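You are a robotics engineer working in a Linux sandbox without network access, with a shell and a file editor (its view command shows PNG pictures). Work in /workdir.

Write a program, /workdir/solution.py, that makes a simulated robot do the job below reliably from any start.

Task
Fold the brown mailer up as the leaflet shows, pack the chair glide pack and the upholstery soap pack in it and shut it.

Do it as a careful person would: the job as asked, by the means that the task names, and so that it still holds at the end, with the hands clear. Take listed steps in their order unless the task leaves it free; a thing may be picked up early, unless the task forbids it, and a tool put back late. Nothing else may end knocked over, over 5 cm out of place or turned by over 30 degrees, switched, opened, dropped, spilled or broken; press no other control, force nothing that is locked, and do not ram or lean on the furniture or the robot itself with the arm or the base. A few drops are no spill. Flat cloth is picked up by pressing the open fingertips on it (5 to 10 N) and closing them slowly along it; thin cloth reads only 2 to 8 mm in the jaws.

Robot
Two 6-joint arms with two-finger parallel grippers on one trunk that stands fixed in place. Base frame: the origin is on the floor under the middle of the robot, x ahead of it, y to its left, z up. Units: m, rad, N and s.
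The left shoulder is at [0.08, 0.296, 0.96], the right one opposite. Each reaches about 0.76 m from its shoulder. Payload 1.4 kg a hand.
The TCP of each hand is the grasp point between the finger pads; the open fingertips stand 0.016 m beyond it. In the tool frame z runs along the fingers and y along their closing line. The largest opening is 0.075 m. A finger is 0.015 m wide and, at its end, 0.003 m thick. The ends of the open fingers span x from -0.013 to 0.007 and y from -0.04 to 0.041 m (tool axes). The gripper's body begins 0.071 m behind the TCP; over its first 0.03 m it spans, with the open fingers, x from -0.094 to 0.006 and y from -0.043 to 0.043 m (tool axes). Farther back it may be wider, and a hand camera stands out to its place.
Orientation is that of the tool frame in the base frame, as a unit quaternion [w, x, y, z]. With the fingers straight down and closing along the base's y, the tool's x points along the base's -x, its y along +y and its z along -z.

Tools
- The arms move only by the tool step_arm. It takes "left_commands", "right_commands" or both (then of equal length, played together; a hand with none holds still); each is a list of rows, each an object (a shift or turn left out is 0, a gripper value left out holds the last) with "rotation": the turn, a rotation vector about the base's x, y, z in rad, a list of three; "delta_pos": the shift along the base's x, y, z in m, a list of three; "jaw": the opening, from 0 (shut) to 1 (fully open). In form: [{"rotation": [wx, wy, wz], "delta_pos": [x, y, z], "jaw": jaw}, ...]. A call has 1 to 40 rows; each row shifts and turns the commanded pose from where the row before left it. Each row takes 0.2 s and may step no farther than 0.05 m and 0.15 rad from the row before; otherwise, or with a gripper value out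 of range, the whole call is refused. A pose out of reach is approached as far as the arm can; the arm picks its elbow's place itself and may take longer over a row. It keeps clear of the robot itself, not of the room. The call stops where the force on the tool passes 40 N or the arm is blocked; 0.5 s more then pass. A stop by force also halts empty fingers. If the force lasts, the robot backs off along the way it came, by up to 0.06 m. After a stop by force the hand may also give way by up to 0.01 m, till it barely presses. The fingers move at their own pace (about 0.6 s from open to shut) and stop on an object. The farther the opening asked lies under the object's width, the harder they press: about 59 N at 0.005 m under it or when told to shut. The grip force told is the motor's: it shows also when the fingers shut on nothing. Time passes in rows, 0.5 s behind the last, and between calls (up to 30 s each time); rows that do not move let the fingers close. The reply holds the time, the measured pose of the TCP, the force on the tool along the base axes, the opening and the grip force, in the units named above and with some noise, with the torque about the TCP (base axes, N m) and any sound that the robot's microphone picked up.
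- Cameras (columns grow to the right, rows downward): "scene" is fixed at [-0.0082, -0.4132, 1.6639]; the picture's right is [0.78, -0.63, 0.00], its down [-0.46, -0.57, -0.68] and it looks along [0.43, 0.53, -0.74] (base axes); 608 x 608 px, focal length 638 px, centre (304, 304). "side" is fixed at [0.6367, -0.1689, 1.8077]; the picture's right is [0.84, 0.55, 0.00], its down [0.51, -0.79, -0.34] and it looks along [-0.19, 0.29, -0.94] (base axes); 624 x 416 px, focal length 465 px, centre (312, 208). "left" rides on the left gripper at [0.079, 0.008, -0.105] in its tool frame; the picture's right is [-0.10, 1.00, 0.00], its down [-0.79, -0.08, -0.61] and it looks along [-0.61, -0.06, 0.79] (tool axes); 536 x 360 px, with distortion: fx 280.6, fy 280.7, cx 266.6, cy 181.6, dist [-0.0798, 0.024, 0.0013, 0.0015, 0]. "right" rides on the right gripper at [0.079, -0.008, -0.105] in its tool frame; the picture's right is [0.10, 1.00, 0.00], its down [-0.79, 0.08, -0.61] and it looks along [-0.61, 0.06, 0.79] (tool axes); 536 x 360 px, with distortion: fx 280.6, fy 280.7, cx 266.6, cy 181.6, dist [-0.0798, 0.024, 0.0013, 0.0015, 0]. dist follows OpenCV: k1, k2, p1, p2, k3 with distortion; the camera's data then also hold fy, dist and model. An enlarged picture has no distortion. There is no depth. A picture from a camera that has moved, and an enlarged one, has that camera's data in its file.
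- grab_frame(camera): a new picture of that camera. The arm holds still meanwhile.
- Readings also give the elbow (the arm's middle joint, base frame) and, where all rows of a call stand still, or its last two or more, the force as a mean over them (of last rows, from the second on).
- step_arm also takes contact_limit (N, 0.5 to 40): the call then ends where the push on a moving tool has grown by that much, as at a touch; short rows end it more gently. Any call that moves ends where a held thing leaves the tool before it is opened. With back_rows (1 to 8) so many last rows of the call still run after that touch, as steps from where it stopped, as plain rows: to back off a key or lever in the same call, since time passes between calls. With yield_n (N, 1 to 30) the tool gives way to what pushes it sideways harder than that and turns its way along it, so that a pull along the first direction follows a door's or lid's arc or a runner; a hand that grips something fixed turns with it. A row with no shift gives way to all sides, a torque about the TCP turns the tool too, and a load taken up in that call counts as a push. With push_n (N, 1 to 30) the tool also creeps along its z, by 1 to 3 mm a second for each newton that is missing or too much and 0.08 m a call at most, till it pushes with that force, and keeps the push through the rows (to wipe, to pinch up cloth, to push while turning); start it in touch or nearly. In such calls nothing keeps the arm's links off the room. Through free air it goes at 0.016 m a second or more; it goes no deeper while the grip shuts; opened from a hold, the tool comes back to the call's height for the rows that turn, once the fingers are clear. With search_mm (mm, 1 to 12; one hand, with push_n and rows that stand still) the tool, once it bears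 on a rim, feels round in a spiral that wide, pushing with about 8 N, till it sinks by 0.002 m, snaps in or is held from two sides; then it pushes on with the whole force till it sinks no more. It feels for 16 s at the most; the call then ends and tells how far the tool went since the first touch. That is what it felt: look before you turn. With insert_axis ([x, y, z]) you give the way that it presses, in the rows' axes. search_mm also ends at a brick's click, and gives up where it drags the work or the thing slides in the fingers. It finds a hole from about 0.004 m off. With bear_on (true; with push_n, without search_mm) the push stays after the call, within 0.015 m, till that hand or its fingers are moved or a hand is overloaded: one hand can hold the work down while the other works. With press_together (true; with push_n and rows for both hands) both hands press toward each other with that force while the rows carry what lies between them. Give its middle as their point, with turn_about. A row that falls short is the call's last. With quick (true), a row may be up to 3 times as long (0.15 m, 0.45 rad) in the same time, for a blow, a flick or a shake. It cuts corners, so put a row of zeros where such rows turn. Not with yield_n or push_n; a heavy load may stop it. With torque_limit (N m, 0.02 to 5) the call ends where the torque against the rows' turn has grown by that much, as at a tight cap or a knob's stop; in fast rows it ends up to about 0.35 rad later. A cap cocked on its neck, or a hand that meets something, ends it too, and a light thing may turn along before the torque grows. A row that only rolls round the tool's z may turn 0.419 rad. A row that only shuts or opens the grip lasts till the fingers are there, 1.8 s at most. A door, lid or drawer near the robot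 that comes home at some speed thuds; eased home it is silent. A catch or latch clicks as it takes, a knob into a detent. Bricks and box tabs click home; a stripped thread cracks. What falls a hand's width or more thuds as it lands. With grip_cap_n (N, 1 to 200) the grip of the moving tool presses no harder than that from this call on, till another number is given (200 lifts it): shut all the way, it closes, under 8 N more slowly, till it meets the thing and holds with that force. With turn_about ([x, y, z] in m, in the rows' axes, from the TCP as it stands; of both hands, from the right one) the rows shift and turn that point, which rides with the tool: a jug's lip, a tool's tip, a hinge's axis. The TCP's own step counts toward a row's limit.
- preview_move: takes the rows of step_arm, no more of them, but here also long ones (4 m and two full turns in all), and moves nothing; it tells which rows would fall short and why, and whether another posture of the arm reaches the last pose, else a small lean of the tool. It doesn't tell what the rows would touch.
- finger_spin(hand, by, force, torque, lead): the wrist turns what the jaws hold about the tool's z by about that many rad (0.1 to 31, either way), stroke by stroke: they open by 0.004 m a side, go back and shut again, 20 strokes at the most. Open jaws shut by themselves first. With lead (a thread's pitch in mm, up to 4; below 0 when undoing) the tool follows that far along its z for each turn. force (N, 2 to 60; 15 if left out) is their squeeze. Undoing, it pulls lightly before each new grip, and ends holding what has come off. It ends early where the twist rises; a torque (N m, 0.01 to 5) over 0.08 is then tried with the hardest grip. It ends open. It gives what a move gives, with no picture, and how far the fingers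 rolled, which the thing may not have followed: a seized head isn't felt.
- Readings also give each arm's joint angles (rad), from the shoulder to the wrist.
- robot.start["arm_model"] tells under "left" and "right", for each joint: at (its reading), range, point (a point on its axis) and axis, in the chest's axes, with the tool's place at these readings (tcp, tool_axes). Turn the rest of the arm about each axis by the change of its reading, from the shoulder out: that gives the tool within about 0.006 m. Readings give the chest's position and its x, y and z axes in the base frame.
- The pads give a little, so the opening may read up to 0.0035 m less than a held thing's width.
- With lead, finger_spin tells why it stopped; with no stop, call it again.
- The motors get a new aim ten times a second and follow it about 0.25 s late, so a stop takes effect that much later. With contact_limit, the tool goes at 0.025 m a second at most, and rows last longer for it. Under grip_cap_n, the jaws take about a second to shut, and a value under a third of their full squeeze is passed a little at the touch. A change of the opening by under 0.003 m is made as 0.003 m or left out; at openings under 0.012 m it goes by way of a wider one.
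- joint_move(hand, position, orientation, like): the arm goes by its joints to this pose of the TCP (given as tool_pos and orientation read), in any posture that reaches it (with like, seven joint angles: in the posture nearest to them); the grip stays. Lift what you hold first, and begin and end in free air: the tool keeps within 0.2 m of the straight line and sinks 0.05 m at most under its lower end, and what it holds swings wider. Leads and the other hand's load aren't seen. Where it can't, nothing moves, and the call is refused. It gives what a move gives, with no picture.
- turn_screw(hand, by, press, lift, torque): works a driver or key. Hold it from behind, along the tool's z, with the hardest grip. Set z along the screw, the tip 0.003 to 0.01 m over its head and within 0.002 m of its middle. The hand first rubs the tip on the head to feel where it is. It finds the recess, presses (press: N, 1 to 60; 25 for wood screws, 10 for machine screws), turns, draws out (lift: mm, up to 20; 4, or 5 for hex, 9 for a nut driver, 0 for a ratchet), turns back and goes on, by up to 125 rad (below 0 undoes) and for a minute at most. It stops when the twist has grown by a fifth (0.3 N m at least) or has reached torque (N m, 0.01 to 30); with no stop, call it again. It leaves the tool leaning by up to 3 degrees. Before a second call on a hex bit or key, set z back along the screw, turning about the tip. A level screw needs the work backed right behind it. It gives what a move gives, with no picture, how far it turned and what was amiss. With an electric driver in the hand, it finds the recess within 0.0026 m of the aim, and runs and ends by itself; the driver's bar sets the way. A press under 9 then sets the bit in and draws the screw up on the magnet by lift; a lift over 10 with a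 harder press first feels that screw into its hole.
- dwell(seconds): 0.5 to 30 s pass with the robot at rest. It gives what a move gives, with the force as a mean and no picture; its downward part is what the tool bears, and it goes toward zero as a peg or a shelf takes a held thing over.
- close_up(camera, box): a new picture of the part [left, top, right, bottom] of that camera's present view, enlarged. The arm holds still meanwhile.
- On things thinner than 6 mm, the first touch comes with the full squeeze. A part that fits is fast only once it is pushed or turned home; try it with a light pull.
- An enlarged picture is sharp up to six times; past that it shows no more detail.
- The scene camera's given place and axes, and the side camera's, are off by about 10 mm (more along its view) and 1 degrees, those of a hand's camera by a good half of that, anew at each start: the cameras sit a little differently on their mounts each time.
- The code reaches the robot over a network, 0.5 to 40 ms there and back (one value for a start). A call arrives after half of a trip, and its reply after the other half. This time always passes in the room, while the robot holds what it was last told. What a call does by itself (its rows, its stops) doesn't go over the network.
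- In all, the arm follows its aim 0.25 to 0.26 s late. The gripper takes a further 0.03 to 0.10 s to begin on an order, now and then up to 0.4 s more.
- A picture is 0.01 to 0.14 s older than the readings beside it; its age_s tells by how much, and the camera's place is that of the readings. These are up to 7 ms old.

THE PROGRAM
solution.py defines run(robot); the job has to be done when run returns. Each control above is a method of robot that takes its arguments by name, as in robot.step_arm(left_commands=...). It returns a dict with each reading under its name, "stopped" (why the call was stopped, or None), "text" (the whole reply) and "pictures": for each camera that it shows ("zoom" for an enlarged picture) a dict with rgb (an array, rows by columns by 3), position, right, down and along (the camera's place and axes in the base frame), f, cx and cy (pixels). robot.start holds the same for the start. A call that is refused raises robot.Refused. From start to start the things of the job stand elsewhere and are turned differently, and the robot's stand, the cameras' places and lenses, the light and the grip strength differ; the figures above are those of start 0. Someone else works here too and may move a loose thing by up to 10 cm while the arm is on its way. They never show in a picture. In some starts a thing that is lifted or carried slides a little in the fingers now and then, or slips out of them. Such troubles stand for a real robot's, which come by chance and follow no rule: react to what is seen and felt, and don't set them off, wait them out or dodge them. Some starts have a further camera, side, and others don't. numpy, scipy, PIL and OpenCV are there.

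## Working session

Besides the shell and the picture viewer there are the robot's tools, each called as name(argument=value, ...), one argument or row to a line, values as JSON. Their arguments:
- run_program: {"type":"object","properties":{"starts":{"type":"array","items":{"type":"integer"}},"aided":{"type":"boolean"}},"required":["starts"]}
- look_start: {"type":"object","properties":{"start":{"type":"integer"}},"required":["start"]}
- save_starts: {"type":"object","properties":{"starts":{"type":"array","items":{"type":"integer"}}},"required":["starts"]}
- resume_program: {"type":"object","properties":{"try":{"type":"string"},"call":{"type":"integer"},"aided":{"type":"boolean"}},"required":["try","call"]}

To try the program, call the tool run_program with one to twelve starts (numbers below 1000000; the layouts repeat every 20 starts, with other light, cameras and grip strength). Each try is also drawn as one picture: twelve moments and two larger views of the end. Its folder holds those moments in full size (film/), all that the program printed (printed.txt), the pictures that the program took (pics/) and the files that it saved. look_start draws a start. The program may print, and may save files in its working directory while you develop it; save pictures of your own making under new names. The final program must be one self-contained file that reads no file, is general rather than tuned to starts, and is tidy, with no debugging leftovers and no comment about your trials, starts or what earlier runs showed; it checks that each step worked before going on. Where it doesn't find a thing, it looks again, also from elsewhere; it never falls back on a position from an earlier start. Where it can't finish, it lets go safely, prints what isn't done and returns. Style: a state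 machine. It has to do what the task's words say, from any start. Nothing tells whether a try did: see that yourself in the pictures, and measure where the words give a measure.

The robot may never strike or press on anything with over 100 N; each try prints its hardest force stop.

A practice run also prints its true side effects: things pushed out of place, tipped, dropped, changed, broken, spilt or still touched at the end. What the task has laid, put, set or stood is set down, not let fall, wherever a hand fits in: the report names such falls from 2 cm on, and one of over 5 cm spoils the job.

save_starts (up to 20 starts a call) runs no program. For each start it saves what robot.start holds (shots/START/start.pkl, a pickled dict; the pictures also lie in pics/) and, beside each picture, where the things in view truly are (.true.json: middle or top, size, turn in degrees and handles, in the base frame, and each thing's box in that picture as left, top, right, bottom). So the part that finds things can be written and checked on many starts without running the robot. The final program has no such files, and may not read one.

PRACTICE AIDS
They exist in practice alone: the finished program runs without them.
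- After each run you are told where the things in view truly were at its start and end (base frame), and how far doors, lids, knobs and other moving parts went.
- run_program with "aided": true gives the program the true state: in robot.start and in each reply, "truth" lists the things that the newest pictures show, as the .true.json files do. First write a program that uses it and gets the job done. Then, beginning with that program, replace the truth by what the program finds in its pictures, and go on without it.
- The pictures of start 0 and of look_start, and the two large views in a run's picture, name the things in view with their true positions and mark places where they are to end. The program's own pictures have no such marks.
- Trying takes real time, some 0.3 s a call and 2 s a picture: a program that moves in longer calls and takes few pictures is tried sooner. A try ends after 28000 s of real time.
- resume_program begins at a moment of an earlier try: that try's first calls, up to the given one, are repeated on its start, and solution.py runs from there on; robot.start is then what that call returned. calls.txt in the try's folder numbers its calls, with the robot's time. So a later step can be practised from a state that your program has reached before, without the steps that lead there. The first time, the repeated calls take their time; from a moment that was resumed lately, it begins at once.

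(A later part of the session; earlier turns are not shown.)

run_program(
  starts=[113,114,115,116,117,118,119,120,125,129,127,130],
  aided=true,
)

```text
start 113: the program ran to its end; ended at 1153 s after 378 calls; force stops 0; side effects: none; picture: runs/131_start113/film.png
truly, at the start (base frame, m): brown mailer middle [0.3, 0.205, 0.741], turned -87.0 degrees; chair glide pack middle [0.518, -0.265, 0.749], turned 146.0 degrees; brown mailer inside top [0.304, 0.205, 0.743], turned -87.0 degrees; upholstery soap pack middle [0.525, -0.076, 0.749], turned 61.0 degrees; brown mailer back wall middle [0.388, 0.21, 0.741], turned to -0.0 degrees (shut 90.0, open 0.0); brown mailer left outer wall middle [0.293, 0.329, 0.741], turned to -0.0 degrees (shut 90.0, open 0.0); brown mailer left back ear middle [0.38, 0.324, 0.741], turned to 0.0 degrees (shut 90.0, open 0.0); brown mailer front wall middle [0.212, 0.2, 0.741], turned to 0.0 degrees (shut 90.0, open 0.0); brown mailer left wall top middle [0.291, 0.364, 0.741], turned to 0.0 degrees (shut 90.0, open 0.0); brown mailer left front ear middle [0.207, 0.315, 0.741], turned to -0.0 degrees (shut 90.0, open 0.0); brown mailer lid middle [0.474, 0.214, 0.741], turned to -0.0 degrees (shut 90.0, open 0.0); brown mailer right outer wall middle [0.307, 0.08, 0.741], turned to -0.0 degrees (shut 90.0, open 0.0); brown mailer right back ear middle [0.393, 0.095, 0.741], turned to 0.0 degrees (shut 90.0, open 0.0); brown mailer left inner wall middle [0.289, 0.398, 0.741], turned to 0.0 degrees (shut 90.0, open 0.0); brown mailer left lid wing middle [0.468, 0.32, 0.741], turned to 0.0 degrees (shut 90.0, open 0.0); brown mailer right front ear middle [0.22, 0.085, 0.741], turned to -0.0 degrees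 (shut 90.0, open 0.0)
truly, at the end (base frame, m): brown mailer middle [0.424, 0.119, 0.741], turned -90.0 degrees; chair glide pack middle [0.424, 0.16, 0.752], turned 180.0 degrees; brown mailer inside top [0.428, 0.119, 0.743], turned -90.0 degrees; upholstery soap pack middle [0.422, 0.093, 0.752], turned 0.0 degrees; brown mailer right wall top middle [0.424, 0.029, 0.804], turned to 94.3 degrees (shut 90.0, open 0.0); brown mailer left wall top middle [0.424, 0.209, 0.805], turned to 85.0 degrees (shut 90.0, open 0.0); brown mailer right outer wall middle [0.424, 0.025, 0.773], turned to 89.6 degrees (shut 90.0, open 0.0); brown mailer left outer wall middle [0.424, 0.212, 0.773], turned to 89.6 degrees (shut 90.0, open 0.0); brown mailer right front ear middle [0.392, 0.029, 0.772], turned to 89.9 degrees (shut 90.0, open 0.0); brown mailer left front ear middle [0.392, 0.209, 0.772], turned to 89.5 degrees (shut 90.0, open 0.0); brown mailer right lid wing middle [0.425, 0.037, 0.779], turned to 89.9 degrees (shut 90.0, open 0.0); brown mailer right inner wall middle [0.424, 0.032, 0.773], turned to 85.9 degrees (shut 90.0, open 0.0); brown mailer left lid wing middle [0.425, 0.201, 0.779], turned to 89.1 degrees (shut 90.0, open 0.0); brown mailer left inner wall middle [0.424, 0.205, 0.774], turned to 94.3 degrees (shut 90.0, open 0.0); brown mailer right back ear middle [0.455, 0.029, 0.771], turned to 89.9 degrees (shut 90.0, open 0.0); brown mailer left back ear middle [0.455, 0.209, 0.771], turned to 89.5 degrees (shut 90.0, open 0.0)
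truly, parts that move: brown mailer back wall turns from 90 (shut) to 0 (open) degrees: -0 at the start, -0.6 to 139 on the way, 91.1 at the end; brown mailer left outer wall turns from 90 (shut) to 0 (open) degrees: -0 at the start, -0.2 to 89.9 on the way, 89.6 at the end; brown mailer left back ear turns from 90 (shut) to 0 (open) degrees: 0 at the start, -6.4 to 155.5 on the way, 89.5 at the end; brown mailer front wall turns from 90 (shut) to 0 (open) degrees: 0 at the start, 0 to 90.3 on the way, 89.3 at the end; brown mailer left wall top turns from 90 (shut) to 0 (open) degrees: 0 at the start, 0 to 157.5 on the way, 85 at the end; brown mailer left front ear turns from 90 (shut) to 0 (open) degrees: -0 at the start, -0 to 161.9 on the way, 89.5 at the end; brown mailer lid turns from 90 (shut) to 0 (open) degrees: -0 at the start, -11.5 to 91.3 on the way, 91.3 at the end; brown mailer right outer wall turns from 90 (shut) to 0 (open) degrees: -0 at the start, -0 to 90.5 on the way, 89.6 at the end
repeats []
  stop stopped in row 6 (right hand): the held thing left the tool; the commanded pose is now the measured one
RESULT []
end L:91 T:88 rw:90 lw:89
calls 378 t1153 real 1697

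start 114: the program ran to its end; ended at 1160 s after 379 calls; force stops 0; side effects: none; picture: runs/131_start114/film.png
truly, at the start (base frame, m): brown mailer middle [0.314, 0.233, 0.741], turned -125.0 degrees; chair glide pack middle [0.588, -0.175, 0.749], turned 80.0 degrees; brown mailer inside top [0.318, 0.231, 0.743], turned -125.0 degrees; upholstery soap pack middle [0.453, -0.119, 0.749], turned 110.0 degrees; brown mailer left outer wall middle [0.386, 0.335, 0.741], turned to -0.0 degrees (shut 90.0, open 0.0); brown mailer back wall middle [0.387, 0.182, 0.741], turned to -0.0 degrees (shut 90.0, open 0.0); brown mailer left back ear middle [0.451, 0.277, 0.741], turned to 0.0 degrees (shut 90.0, open 0.0); brown mailer left wall top middle [0.406, 0.364, 0.741], turned to 0.0 degrees (shut 90.0, open 0.0); brown mailer front wall middle [0.242, 0.283, 0.741], turned to 0.0 degrees (shut 90.0, open 0.0); brown mailer left front ear middle [0.309, 0.377, 0.741], turned to -0.0 degrees (shut 90.0, open 0.0); brown mailer left inner wall middle [0.426, 0.392, 0.741], turned to 0.0 degrees (shut 90.0, open 0.0); brown mailer lid middle [0.457, 0.133, 0.741], turned to -0.0 degrees (shut 90.0, open 0.0); brown mailer left lid wing middle [0.518, 0.219, 0.741], turned to 0.0 degrees (shut 90.0, open 0.0); brown mailer right outer wall middle [0.243, 0.13, 0.741], turned to -0.0 degrees (shut 90.0, open 0.0); brown mailer right back ear middle [0.319, 0.089, 0.741], turned to 0.0 degrees (shut 90.0, open 0.0); brown mailer right front ear middle [0.177, 0.188, 0.741], turned to -0.0 degrees (shut 90.0, open 0.0)
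truly, at the end (base frame, m): brown mailer middle [0.423, 0.169, 0.741], turned -90.0 degrees; chair glide pack middle [0.422, 0.207, 0.752], turned 1.0 degrees; brown mailer inside top [0.427, 0.169, 0.743], turned -90.0 degrees; upholstery soap pack middle [0.423, 0.146, 0.752], turned 1.0 degrees; brown mailer right wall top middle [0.423, 0.079, 0.804], turned to 94.9 degrees (shut 90.0, open 0.0); brown mailer left wall top middle [0.423, 0.259, 0.805], turned to 84.3 degrees (shut 90.0, open 0.0); brown mailer right outer wall middle [0.423, 0.076, 0.773], turned to 89.6 degrees (shut 90.0, open 0.0); brown mailer left outer wall middle [0.423, 0.263, 0.773], turned to 89.6 degrees (shut 90.0, open 0.0); brown mailer right front ear middle [0.391, 0.079, 0.772], turned to 89.5 degrees (shut 90.0, open 0.0); brown mailer left front ear middle [0.391, 0.259, 0.772], turned to 89.5 degrees (shut 90.0, open 0.0); brown mailer right lid wing middle [0.424, 0.087, 0.779], turned to 90.2 degrees (shut 90.0, open 0.0); brown mailer right inner wall middle [0.423, 0.082, 0.773], turned to 85.3 degrees (shut 90.0, open 0.0); brown mailer left lid wing middle [0.424, 0.251, 0.779], turned to 89.1 degrees (shut 90.0, open 0.0); brown mailer left inner wall middle [0.423, 0.255, 0.774], turned to 95.0 degrees (shut 90.0, open 0.0); brown mailer right back ear middle [0.454, 0.079, 0.771], turned to 89.5 degrees (shut 90.0, open 0.0); brown mailer left back ear middle [0.453, 0.259, 0.771], turned to 89.5 degrees (shut 90.0, open 0.0)
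truly, parts that move: brown mailer left outer wall turns from 90 (shut) to 0 (open) degrees: -0 at the start, -0.3 to 89.9 on the way, 89.6 at the end; brown mailer back wall turns from 90 (shut) to 0 (open) degrees: -0 at the start, -0.5 to 139.8 on the way, 91.1 at the end; brown mailer left back ear turns from 90 (shut) to 0 (open) degrees: 0 at the start, -7.5 to 159.2 on the way, 89.5 at the end; brown mailer left wall top turns from 90 (shut) to 0 (open) degrees: 0 at the start, 0 to 156.1 on the way, 84.3 at the end; brown mailer front wall turns from 90 (shut) to 0 (open) degrees: 0 at the start, 0 to 90.8 on the way, 89.3 at the end; brown mailer left front ear turns from 90 (shut) to 0 (open) degrees: -0 at the start, -0 to 168.6 on the way, 89.5 at the end; brown mailer left inner wall turns from 90 (shut) to 0 (open) degrees: 0 at the start, 0 to 108.3 on the way, 95 at the end; brown mailer lid turns from 90 (shut) to 0 (open) degrees: -0 at the start, -13.5 to 91.3 on the way, 91.3 at the end
repeats []
RESULT []
end L:91 T:88 rw:90 lw:89
calls 379 t1160 real 1651

start 115: the program ran to its end; ended at 1180 s after 385 calls; force stops 0; side effects: none; picture: runs/131_start115/film.png
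truly, at the start (base frame, m): brown mailer middle [0.37, 0.292, 0.742], turned -54.0 degrees; chair glide pack middle [0.593, -0.093, 0.749], turned 78.0 degrees; brown mailer inside top [0.373, 0.295, 0.743], turned -54.0 degrees; upholstery soap pack middle [0.514, -0.017, 0.749], turned -94.0 degrees; brown mailer left outer wall middle [0.296, 0.394, 0.742], turned to -0.0 degrees (shut 90.0, open 0.0); brown mailer front wall middle [0.298, 0.241, 0.742], turned to 0.0 degrees (shut 90.0, open 0.0); brown mailer left front ear middle [0.232, 0.335, 0.742], turned to -0.0 degrees (shut 90.0, open 0.0); brown mailer left wall top middle [0.276, 0.422, 0.742], turned to 0.0 degrees (shut 90.0, open 0.0); brown mailer back wall middle [0.441, 0.344, 0.742], turned to 0.0 degrees (shut 90.0, open 0.0); brown mailer left back ear middle [0.372, 0.436, 0.742], turned to 0.0 degrees (shut 90.0, open 0.0); brown mailer left inner wall middle [0.256, 0.45, 0.742], turned to 0.0 degrees (shut 90.0, open 0.0); brown mailer right outer wall middle [0.443, 0.191, 0.742], turned to 0.0 degrees (shut 90.0, open 0.0); brown mailer left lid wing middle [0.45, 0.48, 0.742], turned to 0.0 degrees (shut 90.0, open 0.0); brown mailer lid middle [0.511, 0.394, 0.742], turned to -0.0 degrees (shut 90.0, open 0.0); brown mailer right front ear middle [0.367, 0.148, 0.742], turned to 0.0 degrees (shut 90.0, open 0.0); brown mailer right back ear middle [0.507, 0.25, 0.742], turned to -0.0 degrees (shut 90.0, open 0.0)
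truly, at the end (base frame, m): brown mailer middle [0.437, 0.166, 0.741], turned -89.0 degrees; chair glide pack middle [0.439, 0.208, 0.752], turned 2.0 degrees; brown mailer inside top [0.441, 0.166, 0.743], turned -89.0 degrees; upholstery soap pack middle [0.437, 0.14, 0.752], turned -179.0 degrees; brown mailer right wall top middle [0.439, 0.076, 0.804], turned to 94.8 degrees (shut 90.0, open 0.0); brown mailer left wall top middle [0.435, 0.256, 0.805], turned to 86.4 degrees (shut 90.0, open 0.0); brown mailer right outer wall middle [0.439, 0.072, 0.773], turned to 89.6 degrees (shut 90.0, open 0.0); brown mailer right front ear middle [0.407, 0.075, 0.772], turned to 89.5 degrees (shut 90.0, open 0.0); brown mailer left outer wall middle [0.435, 0.259, 0.773], turned to 89.6 degrees (shut 90.0, open 0.0); brown mailer right lid wing middle [0.439, 0.085, 0.779], turned to 91.7 degrees (shut 90.0, open 0.0); brown mailer left front ear middle [0.403, 0.255, 0.772], turned to 89.5 degrees (shut 90.0, open 0.0); brown mailer right inner wall middle [0.439, 0.079, 0.773], turned to 85.4 degrees (shut 90.0, open 0.0); brown mailer left lid wing middle [0.436, 0.248, 0.779], turned to 89.1 degrees (shut 90.0, open 0.0); brown mailer left inner wall middle [0.435, 0.252, 0.774], turned to 92.9 degrees (shut 90.0, open 0.0); brown mailer right back ear middle [0.469, 0.076, 0.771], turned to 89.5 degrees (shut 90.0, open 0.0); brown mailer left back ear middle [0.466, 0.257, 0.771], turned to 89.5 degrees (shut 90.0, open 0.0)
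truly, parts that move: brown mailer left outer wall turns from 90 (shut) to 0 (open) degrees: -0 at the start, -0.1 to 89.7 on the way, 89.6 at the end; brown mailer front wall turns from 90 (shut) to 0 (open) degrees: 0 at the start, 0 to 91 on the way, 89.3 at the end; brown mailer left front ear turns from 90 (shut) to 0 (open) degrees: -0 at the start, -0 to 169.2 on the way, 89.5 at the end; brown mailer left wall top turns from 90 (shut) to 0 (open) degrees: 0 at the start, 0 to 157 on the way, 86.4 at the end; brown mailer back wall turns from 90 (shut) to 0 (open) degrees: 0 at the start, -0.7 to 140.4 on the way, 91.1 at the end; brown mailer left back ear turns from 90 (shut) to 0 (open) degrees: 0 at the start, -8.8 to 157.8 on the way, 89.5 at the end; brown mailer left inner wall turns from 90 (shut) to 0 (open) degrees: 0 at the start, 0 to 103.5 on the way, 92.9 at the end; brown mailer right outer wall turns from 90 (shut) to 0 (open) degrees: 0 at the start, 0 to 90.5 on the way, 89.6 at the end
repeats []
  stop stopped in row 6 (left hand): the held thing left the tool; the commanded pose is now the measured one
RESULT []
end L:91 T:88 rw:92 lw:89
calls 385 t1180 real 1714

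start 116: the program ran to its end; ended at 1171 s after 380 calls; force stops 0; side effects: none; picture: runs/131_start116/film.png
truly, at the start (base frame, m): brown mailer middle [0.298, 0.176, 0.741], turned -76.0 degrees; chair glide pack middle [0.513, -0.279, 0.749], turned -92.0 degrees; brown mailer inside top [0.302, 0.177, 0.743], turned -76.0 degrees; upholstery soap pack middle [0.475, -0.137, 0.749], turned -5.0 degrees; brown mailer front wall middle [0.213, 0.154, 0.741], turned to 0.0 degrees (shut 90.0, open 0.0); brown mailer back wall middle [0.383, 0.198, 0.741], turned to -0.0 degrees (shut 90.0, open 0.0); brown mailer right outer wall middle [0.329, 0.055, 0.741], turned to -0.0 degrees (shut 90.0, open 0.0); brown mailer right front ear middle [0.242, 0.043, 0.741], turned to -0.0 degrees (shut 90.0, open 0.0); brown mailer right back ear middle [0.41, 0.086, 0.741], turned to 0.0 degrees (shut 90.0, open 0.0); brown mailer right wall top middle [0.337, 0.021, 0.741], turned to 0.0 degrees (shut 90.0, open 0.0); brown mailer left outer wall middle [0.267, 0.297, 0.741], turned to -0.0 degrees (shut 90.0, open 0.0); brown mailer left front ear middle [0.185, 0.266, 0.741], turned to -0.0 degrees (shut 90.0, open 0.0); brown mailer left back ear middle [0.353, 0.309, 0.741], turned to 0.0 degrees (shut 90.0, open 0.0); brown mailer right inner wall middle [0.346, -0.012, 0.741], turned to 0.0 degrees (shut 90.0, open 0.0); brown mailer left wall top middle [0.258, 0.331, 0.741], turned to 0.0 degrees (shut 90.0, open 0.0); brown mailer lid middle [0.467, 0.219, 0.741], turned to -0.0 degrees (shut 90.0, open 0.0)
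truly, at the end (base frame, m): brown mailer middle [0.421, 0.075, 0.741], turned -88.0 degrees; chair glide pack middle [0.417, 0.114, 0.752], turned -178.0 degrees; brown mailer inside top [0.425, 0.075, 0.743], turned -88.0 degrees; upholstery soap pack middle [0.418, 0.05, 0.752], turned 0.0 degrees; brown mailer right wall top middle [0.424, -0.015, 0.805], turned to 87.0 degrees (shut 90.0, open 0.0); brown mailer left wall top middle [0.418, 0.165, 0.805], turned to 84.8 degrees (shut 90.0, open 0.0); brown mailer right outer wall middle [0.424, -0.019, 0.773], turned to 89.6 degrees (shut 90.0, open 0.0); brown mailer left outer wall middle [0.418, 0.168, 0.773], turned to 89.6 degrees (shut 90.0, open 0.0); brown mailer right front ear middle [0.392, -0.016, 0.772], turned to 89.9 degrees (shut 90.0, open 0.0); brown mailer left front ear middle [0.386, 0.164, 0.772], turned to 89.5 degrees (shut 90.0, open 0.0); brown mailer right lid wing middle [0.424, -0.008, 0.779], turned to 89.1 degrees (shut 90.0, open 0.0); brown mailer right inner wall middle [0.424, -0.012, 0.774], turned to 92.3 degrees (shut 90.0, open 0.0); brown mailer left lid wing middle [0.419, 0.157, 0.779], turned to 89.1 degrees (shut 90.0, open 0.0); brown mailer left inner wall middle [0.418, 0.161, 0.774], turned to 94.6 degrees (shut 90.0, open 0.0); brown mailer right back ear middle [0.455, -0.014, 0.771], turned to 90.0 degrees (shut 90.0, open 0.0); brown mailer left back ear middle [0.449, 0.166, 0.771], turned to 89.5 degrees (shut 90.0, open 0.0)
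truly, parts that move: brown mailer front wall turns from 90 (shut) to 0 (open) degrees: 0 at the start, 0 to 91.2 on the way, 89.3 at the end; brown mailer back wall turns from 90 (shut) to 0 (open) degrees: -0 at the start, -0.5 to 140 on the way, 91.1 at the end; brown mailer right outer wall turns from 90 (shut) to 0 (open) degrees: -0 at the start, -0 to 90.5 on the way, 89.6 at the end; brown mailer right front ear turns from 90 (shut) to 0 (open) degrees: -0 at the start, -0 to 159.7 on the way, 89.9 at the end; brown mailer right back ear turns from 90 (shut) to 0 (open) degrees: 0 at the start, -8 to 165 on the way, 90 at the end; brown mailer right wall top turns from 90 (shut) to 0 (open) degrees: 0 at the start, 0 to 157.5 on the way, 87 at the end; brown mailer left outer wall turns from 90 (shut) to 0 (open) degrees: -0 at the start, -0.3 to 89.9 on the way, 89.6 at the end; brown mailer left front ear turns from 90 (shut) to 0 (open) degrees: -0 at the start, -0 to 159.1 on the way, 89.5 at the end
repeats []
RESULT []
end L:91 T:88 rw:89 lw:89
calls 380 t1171 real 1627

start 117: the program ran to its end; ended at 1175 s after 383 calls; force stops 0; side effects: none; picture: runs/131_start117/film.png
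truly, at the start (base frame, m): brown mailer middle [0.331, 0.293, 0.741], turned -73.0 degrees; chair glide pack middle [0.559, -0.031, 0.749], turned -140.0 degrees; brown mailer inside top [0.334, 0.294, 0.743], turned -73.0 degrees; upholstery soap pack middle [0.54, -0.196, 0.749], turned -91.0 degrees; brown mailer front wall middle [0.247, 0.267, 0.741], turned to 0.0 degrees (shut 90.0, open 0.0); brown mailer right outer wall middle [0.368, 0.174, 0.741], turned to -0.0 degrees (shut 90.0, open 0.0); brown mailer right front ear middle [0.282, 0.157, 0.741], turned to -0.0 degrees (shut 90.0, open 0.0); brown mailer right wall top middle [0.378, 0.14, 0.741], turned to 0.0 degrees (shut 90.0, open 0.0); brown mailer back wall middle [0.415, 0.319, 0.741], turned to -0.0 degrees (shut 90.0, open 0.0); brown mailer right back ear middle [0.448, 0.209, 0.741], turned to 0.0 degrees (shut 90.0, open 0.0); brown mailer right inner wall middle [0.389, 0.108, 0.741], turned to 0.0 degrees (shut 90.0, open 0.0); brown mailer left front ear middle [0.214, 0.377, 0.741], turned to -0.0 degrees (shut 90.0, open 0.0); brown mailer left outer wall middle [0.293, 0.412, 0.741], turned to -0.0 degrees (shut 90.0, open 0.0); brown mailer left back ear middle [0.379, 0.428, 0.741], turned to 0.0 degrees (shut 90.0, open 0.0); brown mailer left wall top middle [0.283, 0.445, 0.741], turned to 0.0 degrees (shut 90.0, open 0.0); brown mailer lid middle [0.497, 0.345, 0.741], turned to -0.0 degrees (shut 90.0, open 0.0)
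truly, at the end (base frame, m): brown mailer middle [0.421, 0.219, 0.741], turned -91.0 degrees; chair glide pack middle [0.424, 0.262, 0.752], turned 177.0 degrees; upholstery soap pack middle [0.423, 0.195, 0.752], turned 178.0 degrees; brown mailer left wall top middle [0.423, 0.309, 0.805], turned to 86.4 degrees (shut 90.0, open 0.0); brown mailer right wall top middle [0.42, 0.129, 0.805], turned to 84.7 degrees (shut 90.0, open 0.0); brown mailer left outer wall middle [0.423, 0.313, 0.773], turned to 89.6 degrees (shut 90.0, open 0.0); brown mailer left front ear middle [0.391, 0.31, 0.772], turned to 89.5 degrees (shut 90.0, open 0.0); brown mailer right outer wall middle [0.42, 0.126, 0.773], turned to 89.6 degrees (shut 90.0, open 0.0); brown mailer left lid wing middle [0.424, 0.301, 0.779], turned to 89.1 degrees (shut 90.0, open 0.0); brown mailer left inner wall middle [0.423, 0.305, 0.774], turned to 92.9 degrees (shut 90.0, open 0.0); brown mailer right inner wall middle [0.42, 0.133, 0.774], turned to 94.6 degrees (shut 90.0, open 0.0); brown mailer right lid wing middle [0.421, 0.137, 0.779], turned to 90.7 degrees (shut 90.0, open 0.0); brown mailer left back ear middle [0.454, 0.309, 0.771], turned to 89.5 degrees (shut 90.0, open 0.0); brown mailer right back ear middle [0.451, 0.129, 0.771], turned to 90.0 degrees (shut 90.0, open 0.0); white tray middle [0.339, -0.081, 0.752], turned -90.0 degrees; teal lint roller middle [0.45, 0.605, 0.832], turned -90.0 degrees
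truly, parts that move: brown mailer front wall turns from 90 (shut) to 0 (open) degrees: 0 at the start, 0 to 90.3 on the way, 89.3 at the end; brown mailer right outer wall turns from 90 (shut) to 0 (open) degrees: -0 at the start, -0 to 90.5 on the way, 89.6 at the end; brown mailer right front ear turns from 90 (shut) to 0 (open) degrees: -0 at the start, -0 to 169.3 on the way, 89.8 at the end; brown mailer right wall top turns from 90 (shut) to 0 (open) degrees: 0 at the start, 0 to 157 on the way, 84.7 at the end; brown mailer back wall turns from 90 (shut) to 0 (open) degrees: -0 at the start, -0.9 to 139.7 on the way, 91.1 at the end; brown mailer right back ear turns from 90 (shut) to 0 (open) degrees: 0 at the start, -7.2 to 163.3 on the way, 90 at the end; brown mailer right inner wall turns from 90 (shut) to 0 (open) degrees: 0 at the start, 0 to 106.6 on the way, 94.6 at the end; brown mailer left front ear turns from 90 (shut) to 0 (open) degrees: -0 at the start, -0 to 168.6 on the way, 89.5 at the end
repeats []
  stop stopped in row 6 (left hand): the held thing left the tool; the commanded pose is now the measured one
  stop stopped in row 6 (right hand): the held thing left the tool; the commanded pose is now the measured one
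RESULT []
end L:91 T:88 rw:91 lw:89
calls 383 t1175 real 1749

start 118: the program ran to its end; ended at 1171 s after 382 calls; force stops 0; side effects: none; picture: runs/131_start118/film.png
truly, at the start (base frame, m): brown mailer middle [0.347, 0.141, 0.741], turned -60.0 degrees; chair glide pack middle [0.639, -0.157, 0.749], turned -97.0 degrees; brown mailer inside top [0.35, 0.143, 0.743], turned -60.0 degrees; upholstery soap pack middle [0.511, -0.151, 0.749], turned 91.0 degrees; brown mailer front wall middle [0.271, 0.097, 0.741], turned to 0.0 degrees (shut 90.0, open 0.0); brown mailer left front ear middle [0.214, 0.197, 0.741], turned to -0.0 degrees (shut 90.0, open 0.0); brown mailer left outer wall middle [0.284, 0.249, 0.741], turned to -0.0 degrees (shut 90.0, open 0.0); brown mailer back wall middle [0.423, 0.185, 0.741], turned to -0.0 degrees (shut 90.0, open 0.0); brown mailer left wall top middle [0.266, 0.279, 0.741], turned to 0.0 degrees (shut 90.0, open 0.0); brown mailer right front ear middle [0.329, -0.002, 0.741], turned to -0.0 degrees (shut 90.0, open 0.0); brown mailer left back ear middle [0.364, 0.284, 0.741], turned to 0.0 degrees (shut 90.0, open 0.0); brown mailer right outer wall middle [0.409, 0.032, 0.741], turned to -0.0 degrees (shut 90.0, open 0.0); brown mailer left inner wall middle [0.249, 0.309, 0.741], turned to 0.0 degrees (shut 90.0, open 0.0); brown mailer right back ear middle [0.479, 0.085, 0.741], turned to 0.0 degrees (shut 90.0, open 0.0); brown mailer right wall top middle [0.427, 0.002, 0.741], turned to 0.0 degrees (shut 90.0, open 0.0); white tray middle [0.335, -0.235, 0.752], turned -90.0 degrees
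truly, at the end (base frame, m): brown mailer middle [0.424, 0.073, 0.741], turned -88.0 degrees; chair glide pack middle [0.421, 0.118, 0.752], turned -178.0 degrees; brown mailer inside top [0.428, 0.073, 0.743], turned -88.0 degrees; upholstery soap pack middle [0.427, 0.051, 0.752], turned 4.0 degrees; brown mailer left wall top middle [0.42, 0.163, 0.805], turned to 85.8 degrees (shut 90.0, open 0.0); brown mailer right wall top middle [0.428, -0.017, 0.804], turned to 94.1 degrees (shut 90.0, open 0.0); brown mailer right outer wall middle [0.428, -0.021, 0.773], turned to 89.6 degrees (shut 90.0, open 0.0); brown mailer left outer wall middle [0.42, 0.166, 0.773], turned to 89.6 degrees (shut 90.0, open 0.0); brown mailer right front ear middle [0.396, -0.018, 0.772], turned to 89.9 degrees (shut 90.0, open 0.0); brown mailer left front ear middle [0.388, 0.161, 0.772], turned to 89.5 degrees (shut 90.0, open 0.0); brown mailer right lid wing middle [0.428, -0.01, 0.779], turned to 88.1 degrees (shut 90.0, open 0.0); brown mailer right inner wall middle [0.427, -0.014, 0.773], turned to 86.2 degrees (shut 90.0, open 0.0); brown mailer left lid wing middle [0.421, 0.155, 0.779], turned to 89.1 degrees (shut 90.0, open 0.0); brown mailer left inner wall middle [0.42, 0.159, 0.774], turned to 93.5 degrees (shut 90.0, open 0.0); brown mailer right back ear middle [0.458, -0.016, 0.771], turned to 90.0 degrees (shut 90.0, open 0.0); brown mailer left back ear middle [0.451, 0.164, 0.771], turned to 89.5 degrees (shut 90.0, open 0.0)
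truly, parts that move: brown mailer front wall turns from 90 (shut) to 0 (open) degrees: 0 at the start, 0 to 91 on the way, 89.3 at the end; brown mailer left front ear turns from 90 (shut) to 0 (open) degrees: -0 at the start, -0 to 168.4 on the way, 89.5 at the end; brown mailer left outer wall turns from 90 (shut) to 0 (open) degrees: -0 at the start, -0.1 to 89.9 on the way, 89.6 at the end; brown mailer back wall turns from 90 (shut) to 0 (open) degrees: -0 at the start, -0.6 to 140.1 on the way, 91.1 at the end; brown mailer left wall top turns from 90 (shut) to 0 (open) degrees: 0 at the start, 0 to 157.5 on the way, 85.8 at the end; brown mailer right front ear turns from 90 (shut) to 0 (open) degrees: -0 at the start, -0 to 159.6 on the way, 89.9 at the end; brown mailer left back ear turns from 90 (shut) to 0 (open) degrees: 0 at the start, -8.3 to 155.4 on the way, 89.5 at the end; brown mailer right outer wall turns from 90 (shut) to 0 (open) degrees: -0 at the start, -0 to 90.5 on the way, 89.6 at the end
repeats []
  stop stopped in row 6 (left hand): the held thing left the tool; the commanded pose is now the measured one
RESULT []
end L:91 T:88 rw:88 lw:89
calls 382 t1171 real 1618

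start 119: the program ran to its end; ended at 1159 s after 383 calls; force stops 0; side effects: none; picture: runs/131_start119/film.png
truly, at the start (base frame, m): brown mailer middle [0.32, 0.158, 0.741], turned -70.0 degrees; chair glide pack middle [0.486, -0.12, 0.749], turned 67.0 degrees; brown mailer inside top [0.324, 0.159, 0.743], turned -70.0 degrees; upholstery soap pack middle [0.612, -0.172, 0.749], turned -4.0 degrees; brown mailer back wall middle [0.403, 0.188, 0.741], turned to -0.0 degrees (shut 90.0, open 0.0); brown mailer left back ear middle [0.362, 0.296, 0.741], turned to 0.0 degrees (shut 90.0, open 0.0); brown mailer left outer wall middle [0.277, 0.275, 0.741], turned to -0.0 degrees (shut 90.0, open 0.0); brown mailer lid middle [0.484, 0.218, 0.741], turned to -0.0 degrees (shut 90.0, open 0.0); brown mailer left lid wing middle [0.448, 0.317, 0.741], turned to 0.0 degrees (shut 90.0, open 0.0); brown mailer left wall top middle [0.265, 0.308, 0.741], turned to 0.0 degrees (shut 90.0, open 0.0); brown mailer right back ear middle [0.441, 0.08, 0.741], turned to 0.0 degrees (shut 90.0, open 0.0); brown mailer front wall middle [0.238, 0.128, 0.741], turned to 0.0 degrees (shut 90.0, open 0.0); brown mailer left inner wall middle [0.254, 0.34, 0.741], turned to 0.0 degrees (shut 90.0, open 0.0); brown mailer left front ear middle [0.2, 0.236, 0.741], turned to -0.0 degrees (shut 90.0, open 0.0); brown mailer right outer wall middle [0.363, 0.041, 0.741], turned to -0.0 degrees (shut 90.0, open 0.0); brown mailer right lid wing middle [0.521, 0.119, 0.741], turned to 0.0 degrees (shut 90.0, open 0.0)
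truly, at the end (base frame, m): brown mailer middle [0.427, 0.119, 0.741], turned -90.0 degrees; chair glide pack middle [0.43, 0.159, 0.752], turned 3.0 degrees; brown mailer inside top [0.431, 0.119, 0.743], turned -90.0 degrees; upholstery soap pack middle [0.429, 0.096, 0.752], turned 1.0 degrees; brown mailer right wall top middle [0.427, 0.028, 0.805], turned to 89.4 degrees (shut 90.0, open 0.0); brown mailer left wall top middle [0.426, 0.209, 0.805], turned to 84.2 degrees (shut 90.0, open 0.0); brown mailer right outer wall middle [0.427, 0.025, 0.773], turned to 89.6 degrees (shut 90.0, open 0.0); brown mailer right front ear middle [0.396, 0.028, 0.772], turned to 89.8 degrees (shut 90.0, open 0.0); brown mailer left outer wall middle [0.426, 0.212, 0.773], turned to 89.6 degrees (shut 90.0, open 0.0); brown mailer right inner wall middle [0.427, 0.032, 0.774], turned to 90.8 degrees (shut 90.0, open 0.0); brown mailer right lid wing middle [0.428, 0.037, 0.779], turned to 91.4 degrees (shut 90.0, open 0.0); brown mailer left front ear middle [0.395, 0.209, 0.772], turned to 89.5 degrees (shut 90.0, open 0.0); brown mailer left lid wing middle [0.427, 0.201, 0.779], turned to 89.1 degrees (shut 90.0, open 0.0); brown mailer left inner wall middle [0.426, 0.205, 0.774], turned to 95.1 degrees (shut 90.0, open 0.0); brown mailer right back ear middle [0.458, 0.029, 0.771], turned to 89.9 degrees (shut 90.0, open 0.0); brown mailer left back ear middle [0.457, 0.209, 0.771], turned to 89.5 degrees (shut 90.0, open 0.0)
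truly, parts that move: brown mailer back wall turns from 90 (shut) to 0 (open) degrees: -0 at the start, -0.5 to 139.4 on the way, 91.1 at the end; brown mailer left back ear turns from 90 (shut) to 0 (open) degrees: 0 at the start, -6.8 to 155.5 on the way, 89.5 at the end; brown mailer left outer wall turns from 90 (shut) to 0 (open) degrees: -0 at the start, -0.2 to 90 on the way, 89.6 at the end; brown mailer lid turns from 90 (shut) to 0 (open) degrees: -0 at the start, -14.9 to 91.3 on the way, 91.3 at the end; brown mailer left lid wing turns from 90 (shut) to 0 (open) degrees: 0 at the start, 0 to 151.4 on the way, 89.1 at the end; brown mailer left wall top turns from 90 (shut) to 0 (open) degrees: 0 at the start, 0 to 157 on the way, 84.2 at the end; brown mailer right back ear turns from 90 (shut) to 0 (open) degrees: 0 at the start, -6.8 to 161.6 on the way, 89.9 at the end; brown mailer front wall turns from 90 (shut) to 0 (open) degrees: 0 at the start, 0 to 90.3 on the way, 89.3 at the end
repeats []
  stop stopped in row 6 (left hand): the held thing left the tool; the commanded pose is now the measured one
RESULT []
end L:91 T:88 rw:91 lw:89
calls 383 t1159 real 1653

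start 120: the program ran to its end; ended at 1188 s after 387 calls; force stops 0; side effects: none; picture: runs/131_start120/film.png
truly, at the start (base frame, m): brown mailer middle [0.347, 0.242, 0.741], turned -117.0 degrees; chair glide pack middle [0.566, -0.201, 0.749], turned 147.0 degrees; brown mailer inside top [0.35, 0.24, 0.743], turned -117.0 degrees; upholstery soap pack middle [0.547, -0.025, 0.749], turned 93.0 degrees; brown mailer front wall middle [0.269, 0.282, 0.741], turned to 0.0 degrees (shut 90.0, open 0.0); brown mailer right front ear middle [0.217, 0.179, 0.741], turned to -0.0 degrees (shut 90.0, open 0.0); brown mailer left front ear middle [0.322, 0.383, 0.741], turned to -0.0 degrees (shut 90.0, open 0.0); brown mailer right outer wall middle [0.29, 0.13, 0.741], turned to -0.0 degrees (shut 90.0, open 0.0); brown mailer left outer wall middle [0.404, 0.353, 0.741], turned to -0.0 degrees (shut 90.0, open 0.0); brown mailer back wall middle [0.425, 0.201, 0.741], turned to -0.0 degrees (shut 90.0, open 0.0); brown mailer right wall top middle [0.274, 0.099, 0.741], turned to 0.0 degrees (shut 90.0, open 0.0); brown mailer left wall top middle [0.42, 0.384, 0.741], turned to 0.0 degrees (shut 90.0, open 0.0); brown mailer right back ear middle [0.371, 0.1, 0.741], turned to 0.0 degrees (shut 90.0, open 0.0); brown mailer left back ear middle [0.476, 0.304, 0.741], turned to 0.0 degrees (shut 90.0, open 0.0); brown mailer right inner wall middle [0.258, 0.069, 0.741], turned to 0.0 degrees (shut 90.0, open 0.0); brown mailer left inner wall middle [0.435, 0.414, 0.741], turned to 0.0 degrees (shut 90.0, open 0.0)
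truly, at the end (base frame, m): brown mailer middle [0.423, 0.173, 0.741], turned -89.0 degrees; chair glide pack middle [0.423, 0.215, 0.752], turned -180.0 degrees; brown mailer inside top [0.427, 0.173, 0.743], turned -89.0 degrees; upholstery soap pack middle [0.425, 0.147, 0.752], turned 2.0 degrees; brown mailer right wall top middle [0.425, 0.083, 0.804], turned to 93.9 degrees (shut 90.0, open 0.0); brown mailer left wall top middle [0.421, 0.263, 0.805], turned to 85.3 degrees (shut 90.0, open 0.0); brown mailer left outer wall middle [0.421, 0.267, 0.773], turned to 89.6 degrees (shut 90.0, open 0.0); brown mailer right outer wall middle [0.425, 0.08, 0.773], turned to 89.6 degrees (shut 90.0, open 0.0); brown mailer left front ear middle [0.39, 0.263, 0.772], turned to 89.5 degrees (shut 90.0, open 0.0); brown mailer right front ear middle [0.394, 0.083, 0.772], turned to 90.0 degrees (shut 90.0, open 0.0); brown mailer left lid wing middle [0.423, 0.256, 0.779], turned to 89.1 degrees (shut 90.0, open 0.0); brown mailer left inner wall middle [0.421, 0.26, 0.774], turned to 94.1 degrees (shut 90.0, open 0.0); brown mailer right lid wing middle [0.426, 0.091, 0.779], turned to 90.1 degrees (shut 90.0, open 0.0); brown mailer right inner wall middle [0.425, 0.086, 0.773], turned to 86.3 degrees (shut 90.0, open 0.0); brown mailer left back ear middle [0.452, 0.264, 0.771], turned to 89.5 degrees (shut 90.0, open 0.0); brown mailer right back ear middle [0.456, 0.084, 0.771], turned to 90.0 degrees (shut 90.0, open 0.0)
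truly, parts that move: brown mailer front wall turns from 90 (shut) to 0 (open) degrees: 0 at the start, 0 to 91.3 on the way, 89.4 at the end; brown mailer right front ear turns from 90 (shut) to 0 (open) degrees: -0 at the start, -0 to 166.2 on the way, 90 at the end; brown mailer left front ear turns from 90 (shut) to 0 (open) degrees: -0 at the start, -0 to 170.1 on the way, 89.5 at the end; brown mailer right outer wall turns from 90 (shut) to 0 (open) degrees: -0 at the start, -0.1 to 90.5 on the way, 89.6 at the end; brown mailer left outer wall turns from 90 (shut) to 0 (open) degrees: -0 at the start, -0.1 to 89.7 on the way, 89.6 at the end; brown mailer back wall turns from 90 (shut) to 0 (open) degrees: -0 at the start, -0.7 to 139.9 on the way, 91 at the end; brown mailer right wall top turns from 90 (shut) to 0 (open) degrees: 0 at the start, 0 to 157.1 on the way, 93.9 at the end; brown mailer left wall top turns from 90 (shut) to 0 (open) degrees: 0 at the start, 0 to 156.8 on the way, 85.3 at the end
repeats ['[1] lay it ready']
RESULT []
end L:91 T:88 rw:90 lw:89
calls 387 t1187 real 1660

start 125: the program ran to its end; ended at 1160 s after 382 calls; force stops 0; side effects: none; picture: runs/131_start125/film.png
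truly, at the start (base frame, m): brown mailer middle [0.246, 0.151, 0.742], turned -70.0 degrees; chair glide pack middle [0.492, -0.226, 0.749], turned 79.0 degrees; brown mailer inside top [0.25, 0.152, 0.743], turned -70.0 degrees; upholstery soap pack middle [0.689, -0.064, 0.749], turned -140.0 degrees; brown mailer back wall middle [0.329, 0.181, 0.742], turned to -0.0 degrees (shut 90.0, open 0.0); brown mailer right back ear middle [0.367, 0.072, 0.741], turned to 0.0 degrees (shut 90.0, open 0.0); brown mailer right outer wall middle [0.289, 0.033, 0.742], turned to 0.0 degrees (shut 90.0, open 0.0); brown mailer lid middle [0.41, 0.21, 0.742], turned to 0.0 degrees (shut 90.0, open 0.0); brown mailer right wall top middle [0.301, 0.0, 0.742], turned to -0.0 degrees (shut 90.0, open 0.0); brown mailer right lid wing middle [0.447, 0.111, 0.742], turned to 0.0 degrees (shut 90.0, open 0.0); brown mailer front wall middle [0.164, 0.121, 0.742], turned to -0.0 degrees (shut 90.0, open 0.0); brown mailer left back ear middle [0.289, 0.288, 0.742], turned to 0.0 degrees (shut 90.0, open 0.0); brown mailer right front ear middle [0.204, 0.013, 0.741], turned to 0.0 degrees (shut 90.0, open 0.0); brown mailer left outer wall middle [0.204, 0.268, 0.742], turned to -0.0 degrees (shut 90.0, open 0.0); brown mailer right inner wall middle [0.313, -0.032, 0.742], turned to -0.0 degrees (shut 90.0, open 0.0); brown mailer left lid wing middle [0.375, 0.309, 0.742], turned to 0.1 degrees (shut 90.0, open 0.0)
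truly, at the end (base frame, m): brown mailer middle [0.431, 0.117, 0.741], turned -89.0 degrees; chair glide pack middle [0.432, 0.157, 0.752], turned 3.0 degrees; brown mailer inside top [0.435, 0.117, 0.743], turned -89.0 degrees; upholstery soap pack middle [0.43, 0.09, 0.752], turned -179.0 degrees; brown mailer left wall top middle [0.43, 0.207, 0.805], turned to 86.3 degrees (shut 90.0, open 0.0); brown mailer right wall top middle [0.432, 0.027, 0.804], turned to 94.0 degrees (shut 90.0, open 0.0); brown mailer left outer wall middle [0.43, 0.21, 0.773], turned to 89.6 degrees (shut 90.0, open 0.0); brown mailer right outer wall middle [0.432, 0.023, 0.773], turned to 89.6 degrees (shut 90.0, open 0.0); brown mailer right front ear middle [0.4, 0.027, 0.772], turned to 89.9 degrees (shut 90.0, open 0.0); brown mailer left lid wing middle [0.431, 0.199, 0.779], turned to 89.1 degrees (shut 90.0, open 0.0); brown mailer right lid wing middle [0.433, 0.035, 0.779], turned to 89.3 degrees (shut 90.0, open 0.0); brown mailer left inner wall middle [0.43, 0.203, 0.774], turned to 93.0 degrees (shut 90.0, open 0.0); brown mailer right inner wall middle [0.432, 0.03, 0.773], turned to 86.2 degrees (shut 90.0, open 0.0); brown mailer left back ear middle [0.461, 0.207, 0.771], turned to 89.5 degrees (shut 90.0, open 0.0); brown mailer right back ear middle [0.463, 0.027, 0.771], turned to 90.0 degrees (shut 90.0, open 0.0); teal lint roller middle [0.4, 0.505, 0.832], turned -90.0 degrees
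truly, parts that move: brown mailer back wall turns from 90 (shut) to 0 (open) degrees: -0 at the start, -0.5 to 139.7 on the way, 91.1 at the end; brown mailer right back ear turns from 90 (shut) to 0 (open) degrees: 0 at the start, -7.4 to 163.3 on the way, 90 at the end; brown mailer right outer wall turns from 90 (shut) to 0 (open) degrees: 0 at the start, 0 to 90.5 on the way, 89.6 at the end; brown mailer lid turns from 90 (shut) to 0 (open) degrees: 0 at the start, -12.5 to 91.4 on the way, 91.4 at the end; brown mailer right wall top turns from 90 (shut) to 0 (open) degrees: -0 at the start, -0 to 157 on the way, 94 at the end; brown mailer right lid wing turns from 90 (shut) to 0 (open) degrees: 0 at the start, -0.1 to 149.7 on the way, 89.3 at the end; brown mailer front wall turns from 90 (shut) to 0 (open) degrees: -0 at the start, -0 to 90.4 on the way, 89.3 at the end; brown mailer left back ear turns from 90 (shut) to 0 (open) degrees: 0 at the start, -7.4 to 157.2 on the way, 89.5 at the end
repeats []
  stop stopped in row 6 (left hand): the held thing left the tool; the commanded pose is now the measured one
  stop stopped in row 5 (right hand): the held thing left the tool; the commanded pose is now the measured one
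RESULT []
end L:91 T:88 rw:89 lw:89
calls 382 t1160 real 1666

start 129: the program ran to its end; ended at 1193 s after 395 calls; force stops 0; side effects: none; picture: runs/131_start129/film.png
truly, at the start (base frame, m): brown mailer middle [0.471, 0.198, 0.742], turned -90.0 degrees; chair glide pack middle [0.703, -0.254, 0.749], turned -159.0 degrees; brown mailer inside top [0.475, 0.198, 0.743], turned -90.0 degrees; upholstery soap pack middle [0.686, -0.116, 0.749], turned -6.0 degrees; green cloth middle [0.403, 0.527, 0.763], its own corners [[0.314, 0.554, 0.742], [0.399, 0.488, 0.741], [0.333, 0.481, 0.747], [0.495, 0.652, 0.745]], 22% lying open; brown mailer left front ear middle [0.385, 0.313, 0.742], turned to -0.0 degrees (shut 90.0, open 0.0); white tray middle [0.435, -0.235, 0.752], turned -90.0 degrees; brown mailer left inner wall middle [0.472, 0.392, 0.741], turned to 0.0 degrees (shut 90.0, open 0.0); brown mailer left wall top middle [0.471, 0.357, 0.742], turned to 0.0 degrees (shut 90.0, open 0.0); teal lint roller middle [0.55, 0.455, 0.832], turned -90.0 degrees; brown mailer left outer wall middle [0.471, 0.323, 0.742], turned to -0.0 degrees (shut 90.0, open 0.0); sticky roll middle [0.55, 0.555, 0.79], turned -90.0 degrees; brown mailer front wall middle [0.383, 0.198, 0.742], turned to 0.0 degrees (shut 90.0, open 0.0); brown mailer left back ear middle [0.558, 0.312, 0.742], turned to 0.0 degrees (shut 90.0, open 0.0); clear cover middle [0.635, 0.525, 0.8], turned -90.0 degrees
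truly, at the end (base frame, m): brown mailer middle [0.44, 0.075, 0.741], turned -88.0 degrees; chair glide pack middle [0.434, 0.116, 0.752], turned -177.0 degrees; brown mailer inside top [0.444, 0.075, 0.743], turned -88.0 degrees; upholstery soap pack middle [0.439, 0.052, 0.752], turned 0.0 degrees; brown mailer left wall top middle [0.438, 0.165, 0.805], turned to 87.0 degrees (shut 90.0, open 0.0); brown mailer right wall top middle [0.443, -0.015, 0.805], turned to 88.4 degrees (shut 90.0, open 0.0); brown mailer left outer wall middle [0.438, 0.168, 0.773], turned to 89.6 degrees (shut 90.0, open 0.0); brown mailer right outer wall middle [0.443, -0.019, 0.773], turned to 89.6 degrees (shut 90.0, open 0.0); brown mailer left front ear middle [0.406, 0.164, 0.772], turned to 89.5 degrees (shut 90.0, open 0.0); brown mailer right front ear middle [0.411, -0.016, 0.772], turned to 89.8 degrees (shut 90.0, open 0.0); brown mailer left lid wing middle [0.439, 0.158, 0.779], turned to 88.3 degrees (shut 90.0, open 0.0); brown mailer right lid wing middle [0.444, -0.008, 0.779], turned to 88.2 degrees (shut 90.0, open 0.0); brown mailer left inner wall middle [0.438, 0.162, 0.774], turned to 93.0 degrees (shut 90.0, open 0.0); brown mailer right inner wall middle [0.443, -0.012, 0.774], turned to 91.8 degrees (shut 90.0, open 0.0); brown mailer left back ear middle [0.469, 0.166, 0.771], turned to 89.5 degrees (shut 90.0, open 0.0); brown mailer right back ear middle [0.474, -0.014, 0.771], turned to 90.0 degrees (shut 90.0, open 0.0)
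truly, parts that move: brown mailer left front ear turns from 90 (shut) to 0 (open) degrees: -0 at the start, -0 to 160.8 on the way, 89.5 at the end; brown mailer left inner wall turns from 90 (shut) to 0 (open) degrees: 0 at the start, 0 to 112.3 on the way, 93 at the end; brown mailer left wall top turns from 90 (shut) to 0 (open) degrees: 0 at the start, 0 to 157.4 on the way, 87 at the end; brown mailer left outer wall turns from 90 (shut) to 0 (open) degrees: -0 at the start, -0.1 to 90 on the way, 89.6 at the end; brown mailer front wall turns from 90 (shut) to 0 (open) degrees: 0 at the start, 0 to 91.1 on the way, 89.3 at the end; brown mailer left back ear turns from 90 (shut) to 0 (open) degrees: 0 at the start, -6.8 to 151.9 on the way, 89.5 at the end; brown mailer right inner wall turns from 90 (shut) to 0 (open) degrees: 0 at the start, 0 to 109.4 on the way, 91.8 at the end; brown mailer back wall turns from 90 (shut) to 0 (open) degrees: 0 at the start, -0.7 to 139.4 on the way, 91.1 at the end
repeats ['[4] raise the right flap']
  stop stopped in row 6 (left hand): the held thing left the tool; the commanded pose is now the measured one
RESULT []
end L:91 T:88 rw:88 lw:88
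calls 395 t1192 real 1738

start 127: the program ran to its end; ended at 1148 s after 379 calls; force stops 0; side effects: none; picture: runs/131_start127/film.png
truly, at the start (base frame, m): brown mailer middle [0.466, 0.191, 0.741], turned -80.0 degrees; chair glide pack middle [0.639, -0.245, 0.749], turned 55.0 degrees; brown mailer inside top [0.47, 0.191, 0.743], turned -80.0 degrees; upholstery soap pack middle [0.63, -0.115, 0.749], turned 68.0 degrees; green cloth middle [0.403, 0.527, 0.763], its own corners [[0.314, 0.554, 0.742], [0.399, 0.488, 0.741], [0.333, 0.481, 0.747], [0.495, 0.652, 0.745]], 22% lying open; brown mailer left inner wall middle [0.433, 0.382, 0.741], turned to 0.0 degrees (shut 90.0, open 0.0); brown mailer left front ear middle [0.361, 0.289, 0.741], turned to -0.0 degrees (shut 90.0, open 0.0); brown mailer left wall top middle [0.439, 0.348, 0.741], turned to 0.0 degrees (shut 90.0, open 0.0); brown mailer left outer wall middle [0.445, 0.314, 0.741], turned to -0.0 degrees (shut 90.0, open 0.0); white tray middle [0.435, -0.235, 0.752], turned -90.0 degrees; teal lint roller middle [0.55, 0.455, 0.832], turned -90.0 degrees; sticky roll middle [0.55, 0.555, 0.79], turned -90.0 degrees; brown mailer left back ear middle [0.532, 0.318, 0.741], turned to 0.0 degrees (shut 90.0, open 0.0); brown mailer front wall middle [0.379, 0.176, 0.741], turned to 0.0 degrees (shut 90.0, open 0.0); clear cover middle [0.635, 0.525, 0.8], turned -90.0 degrees; click-on cap middle [0.64, 0.435, 0.746], turned -90.0 degrees
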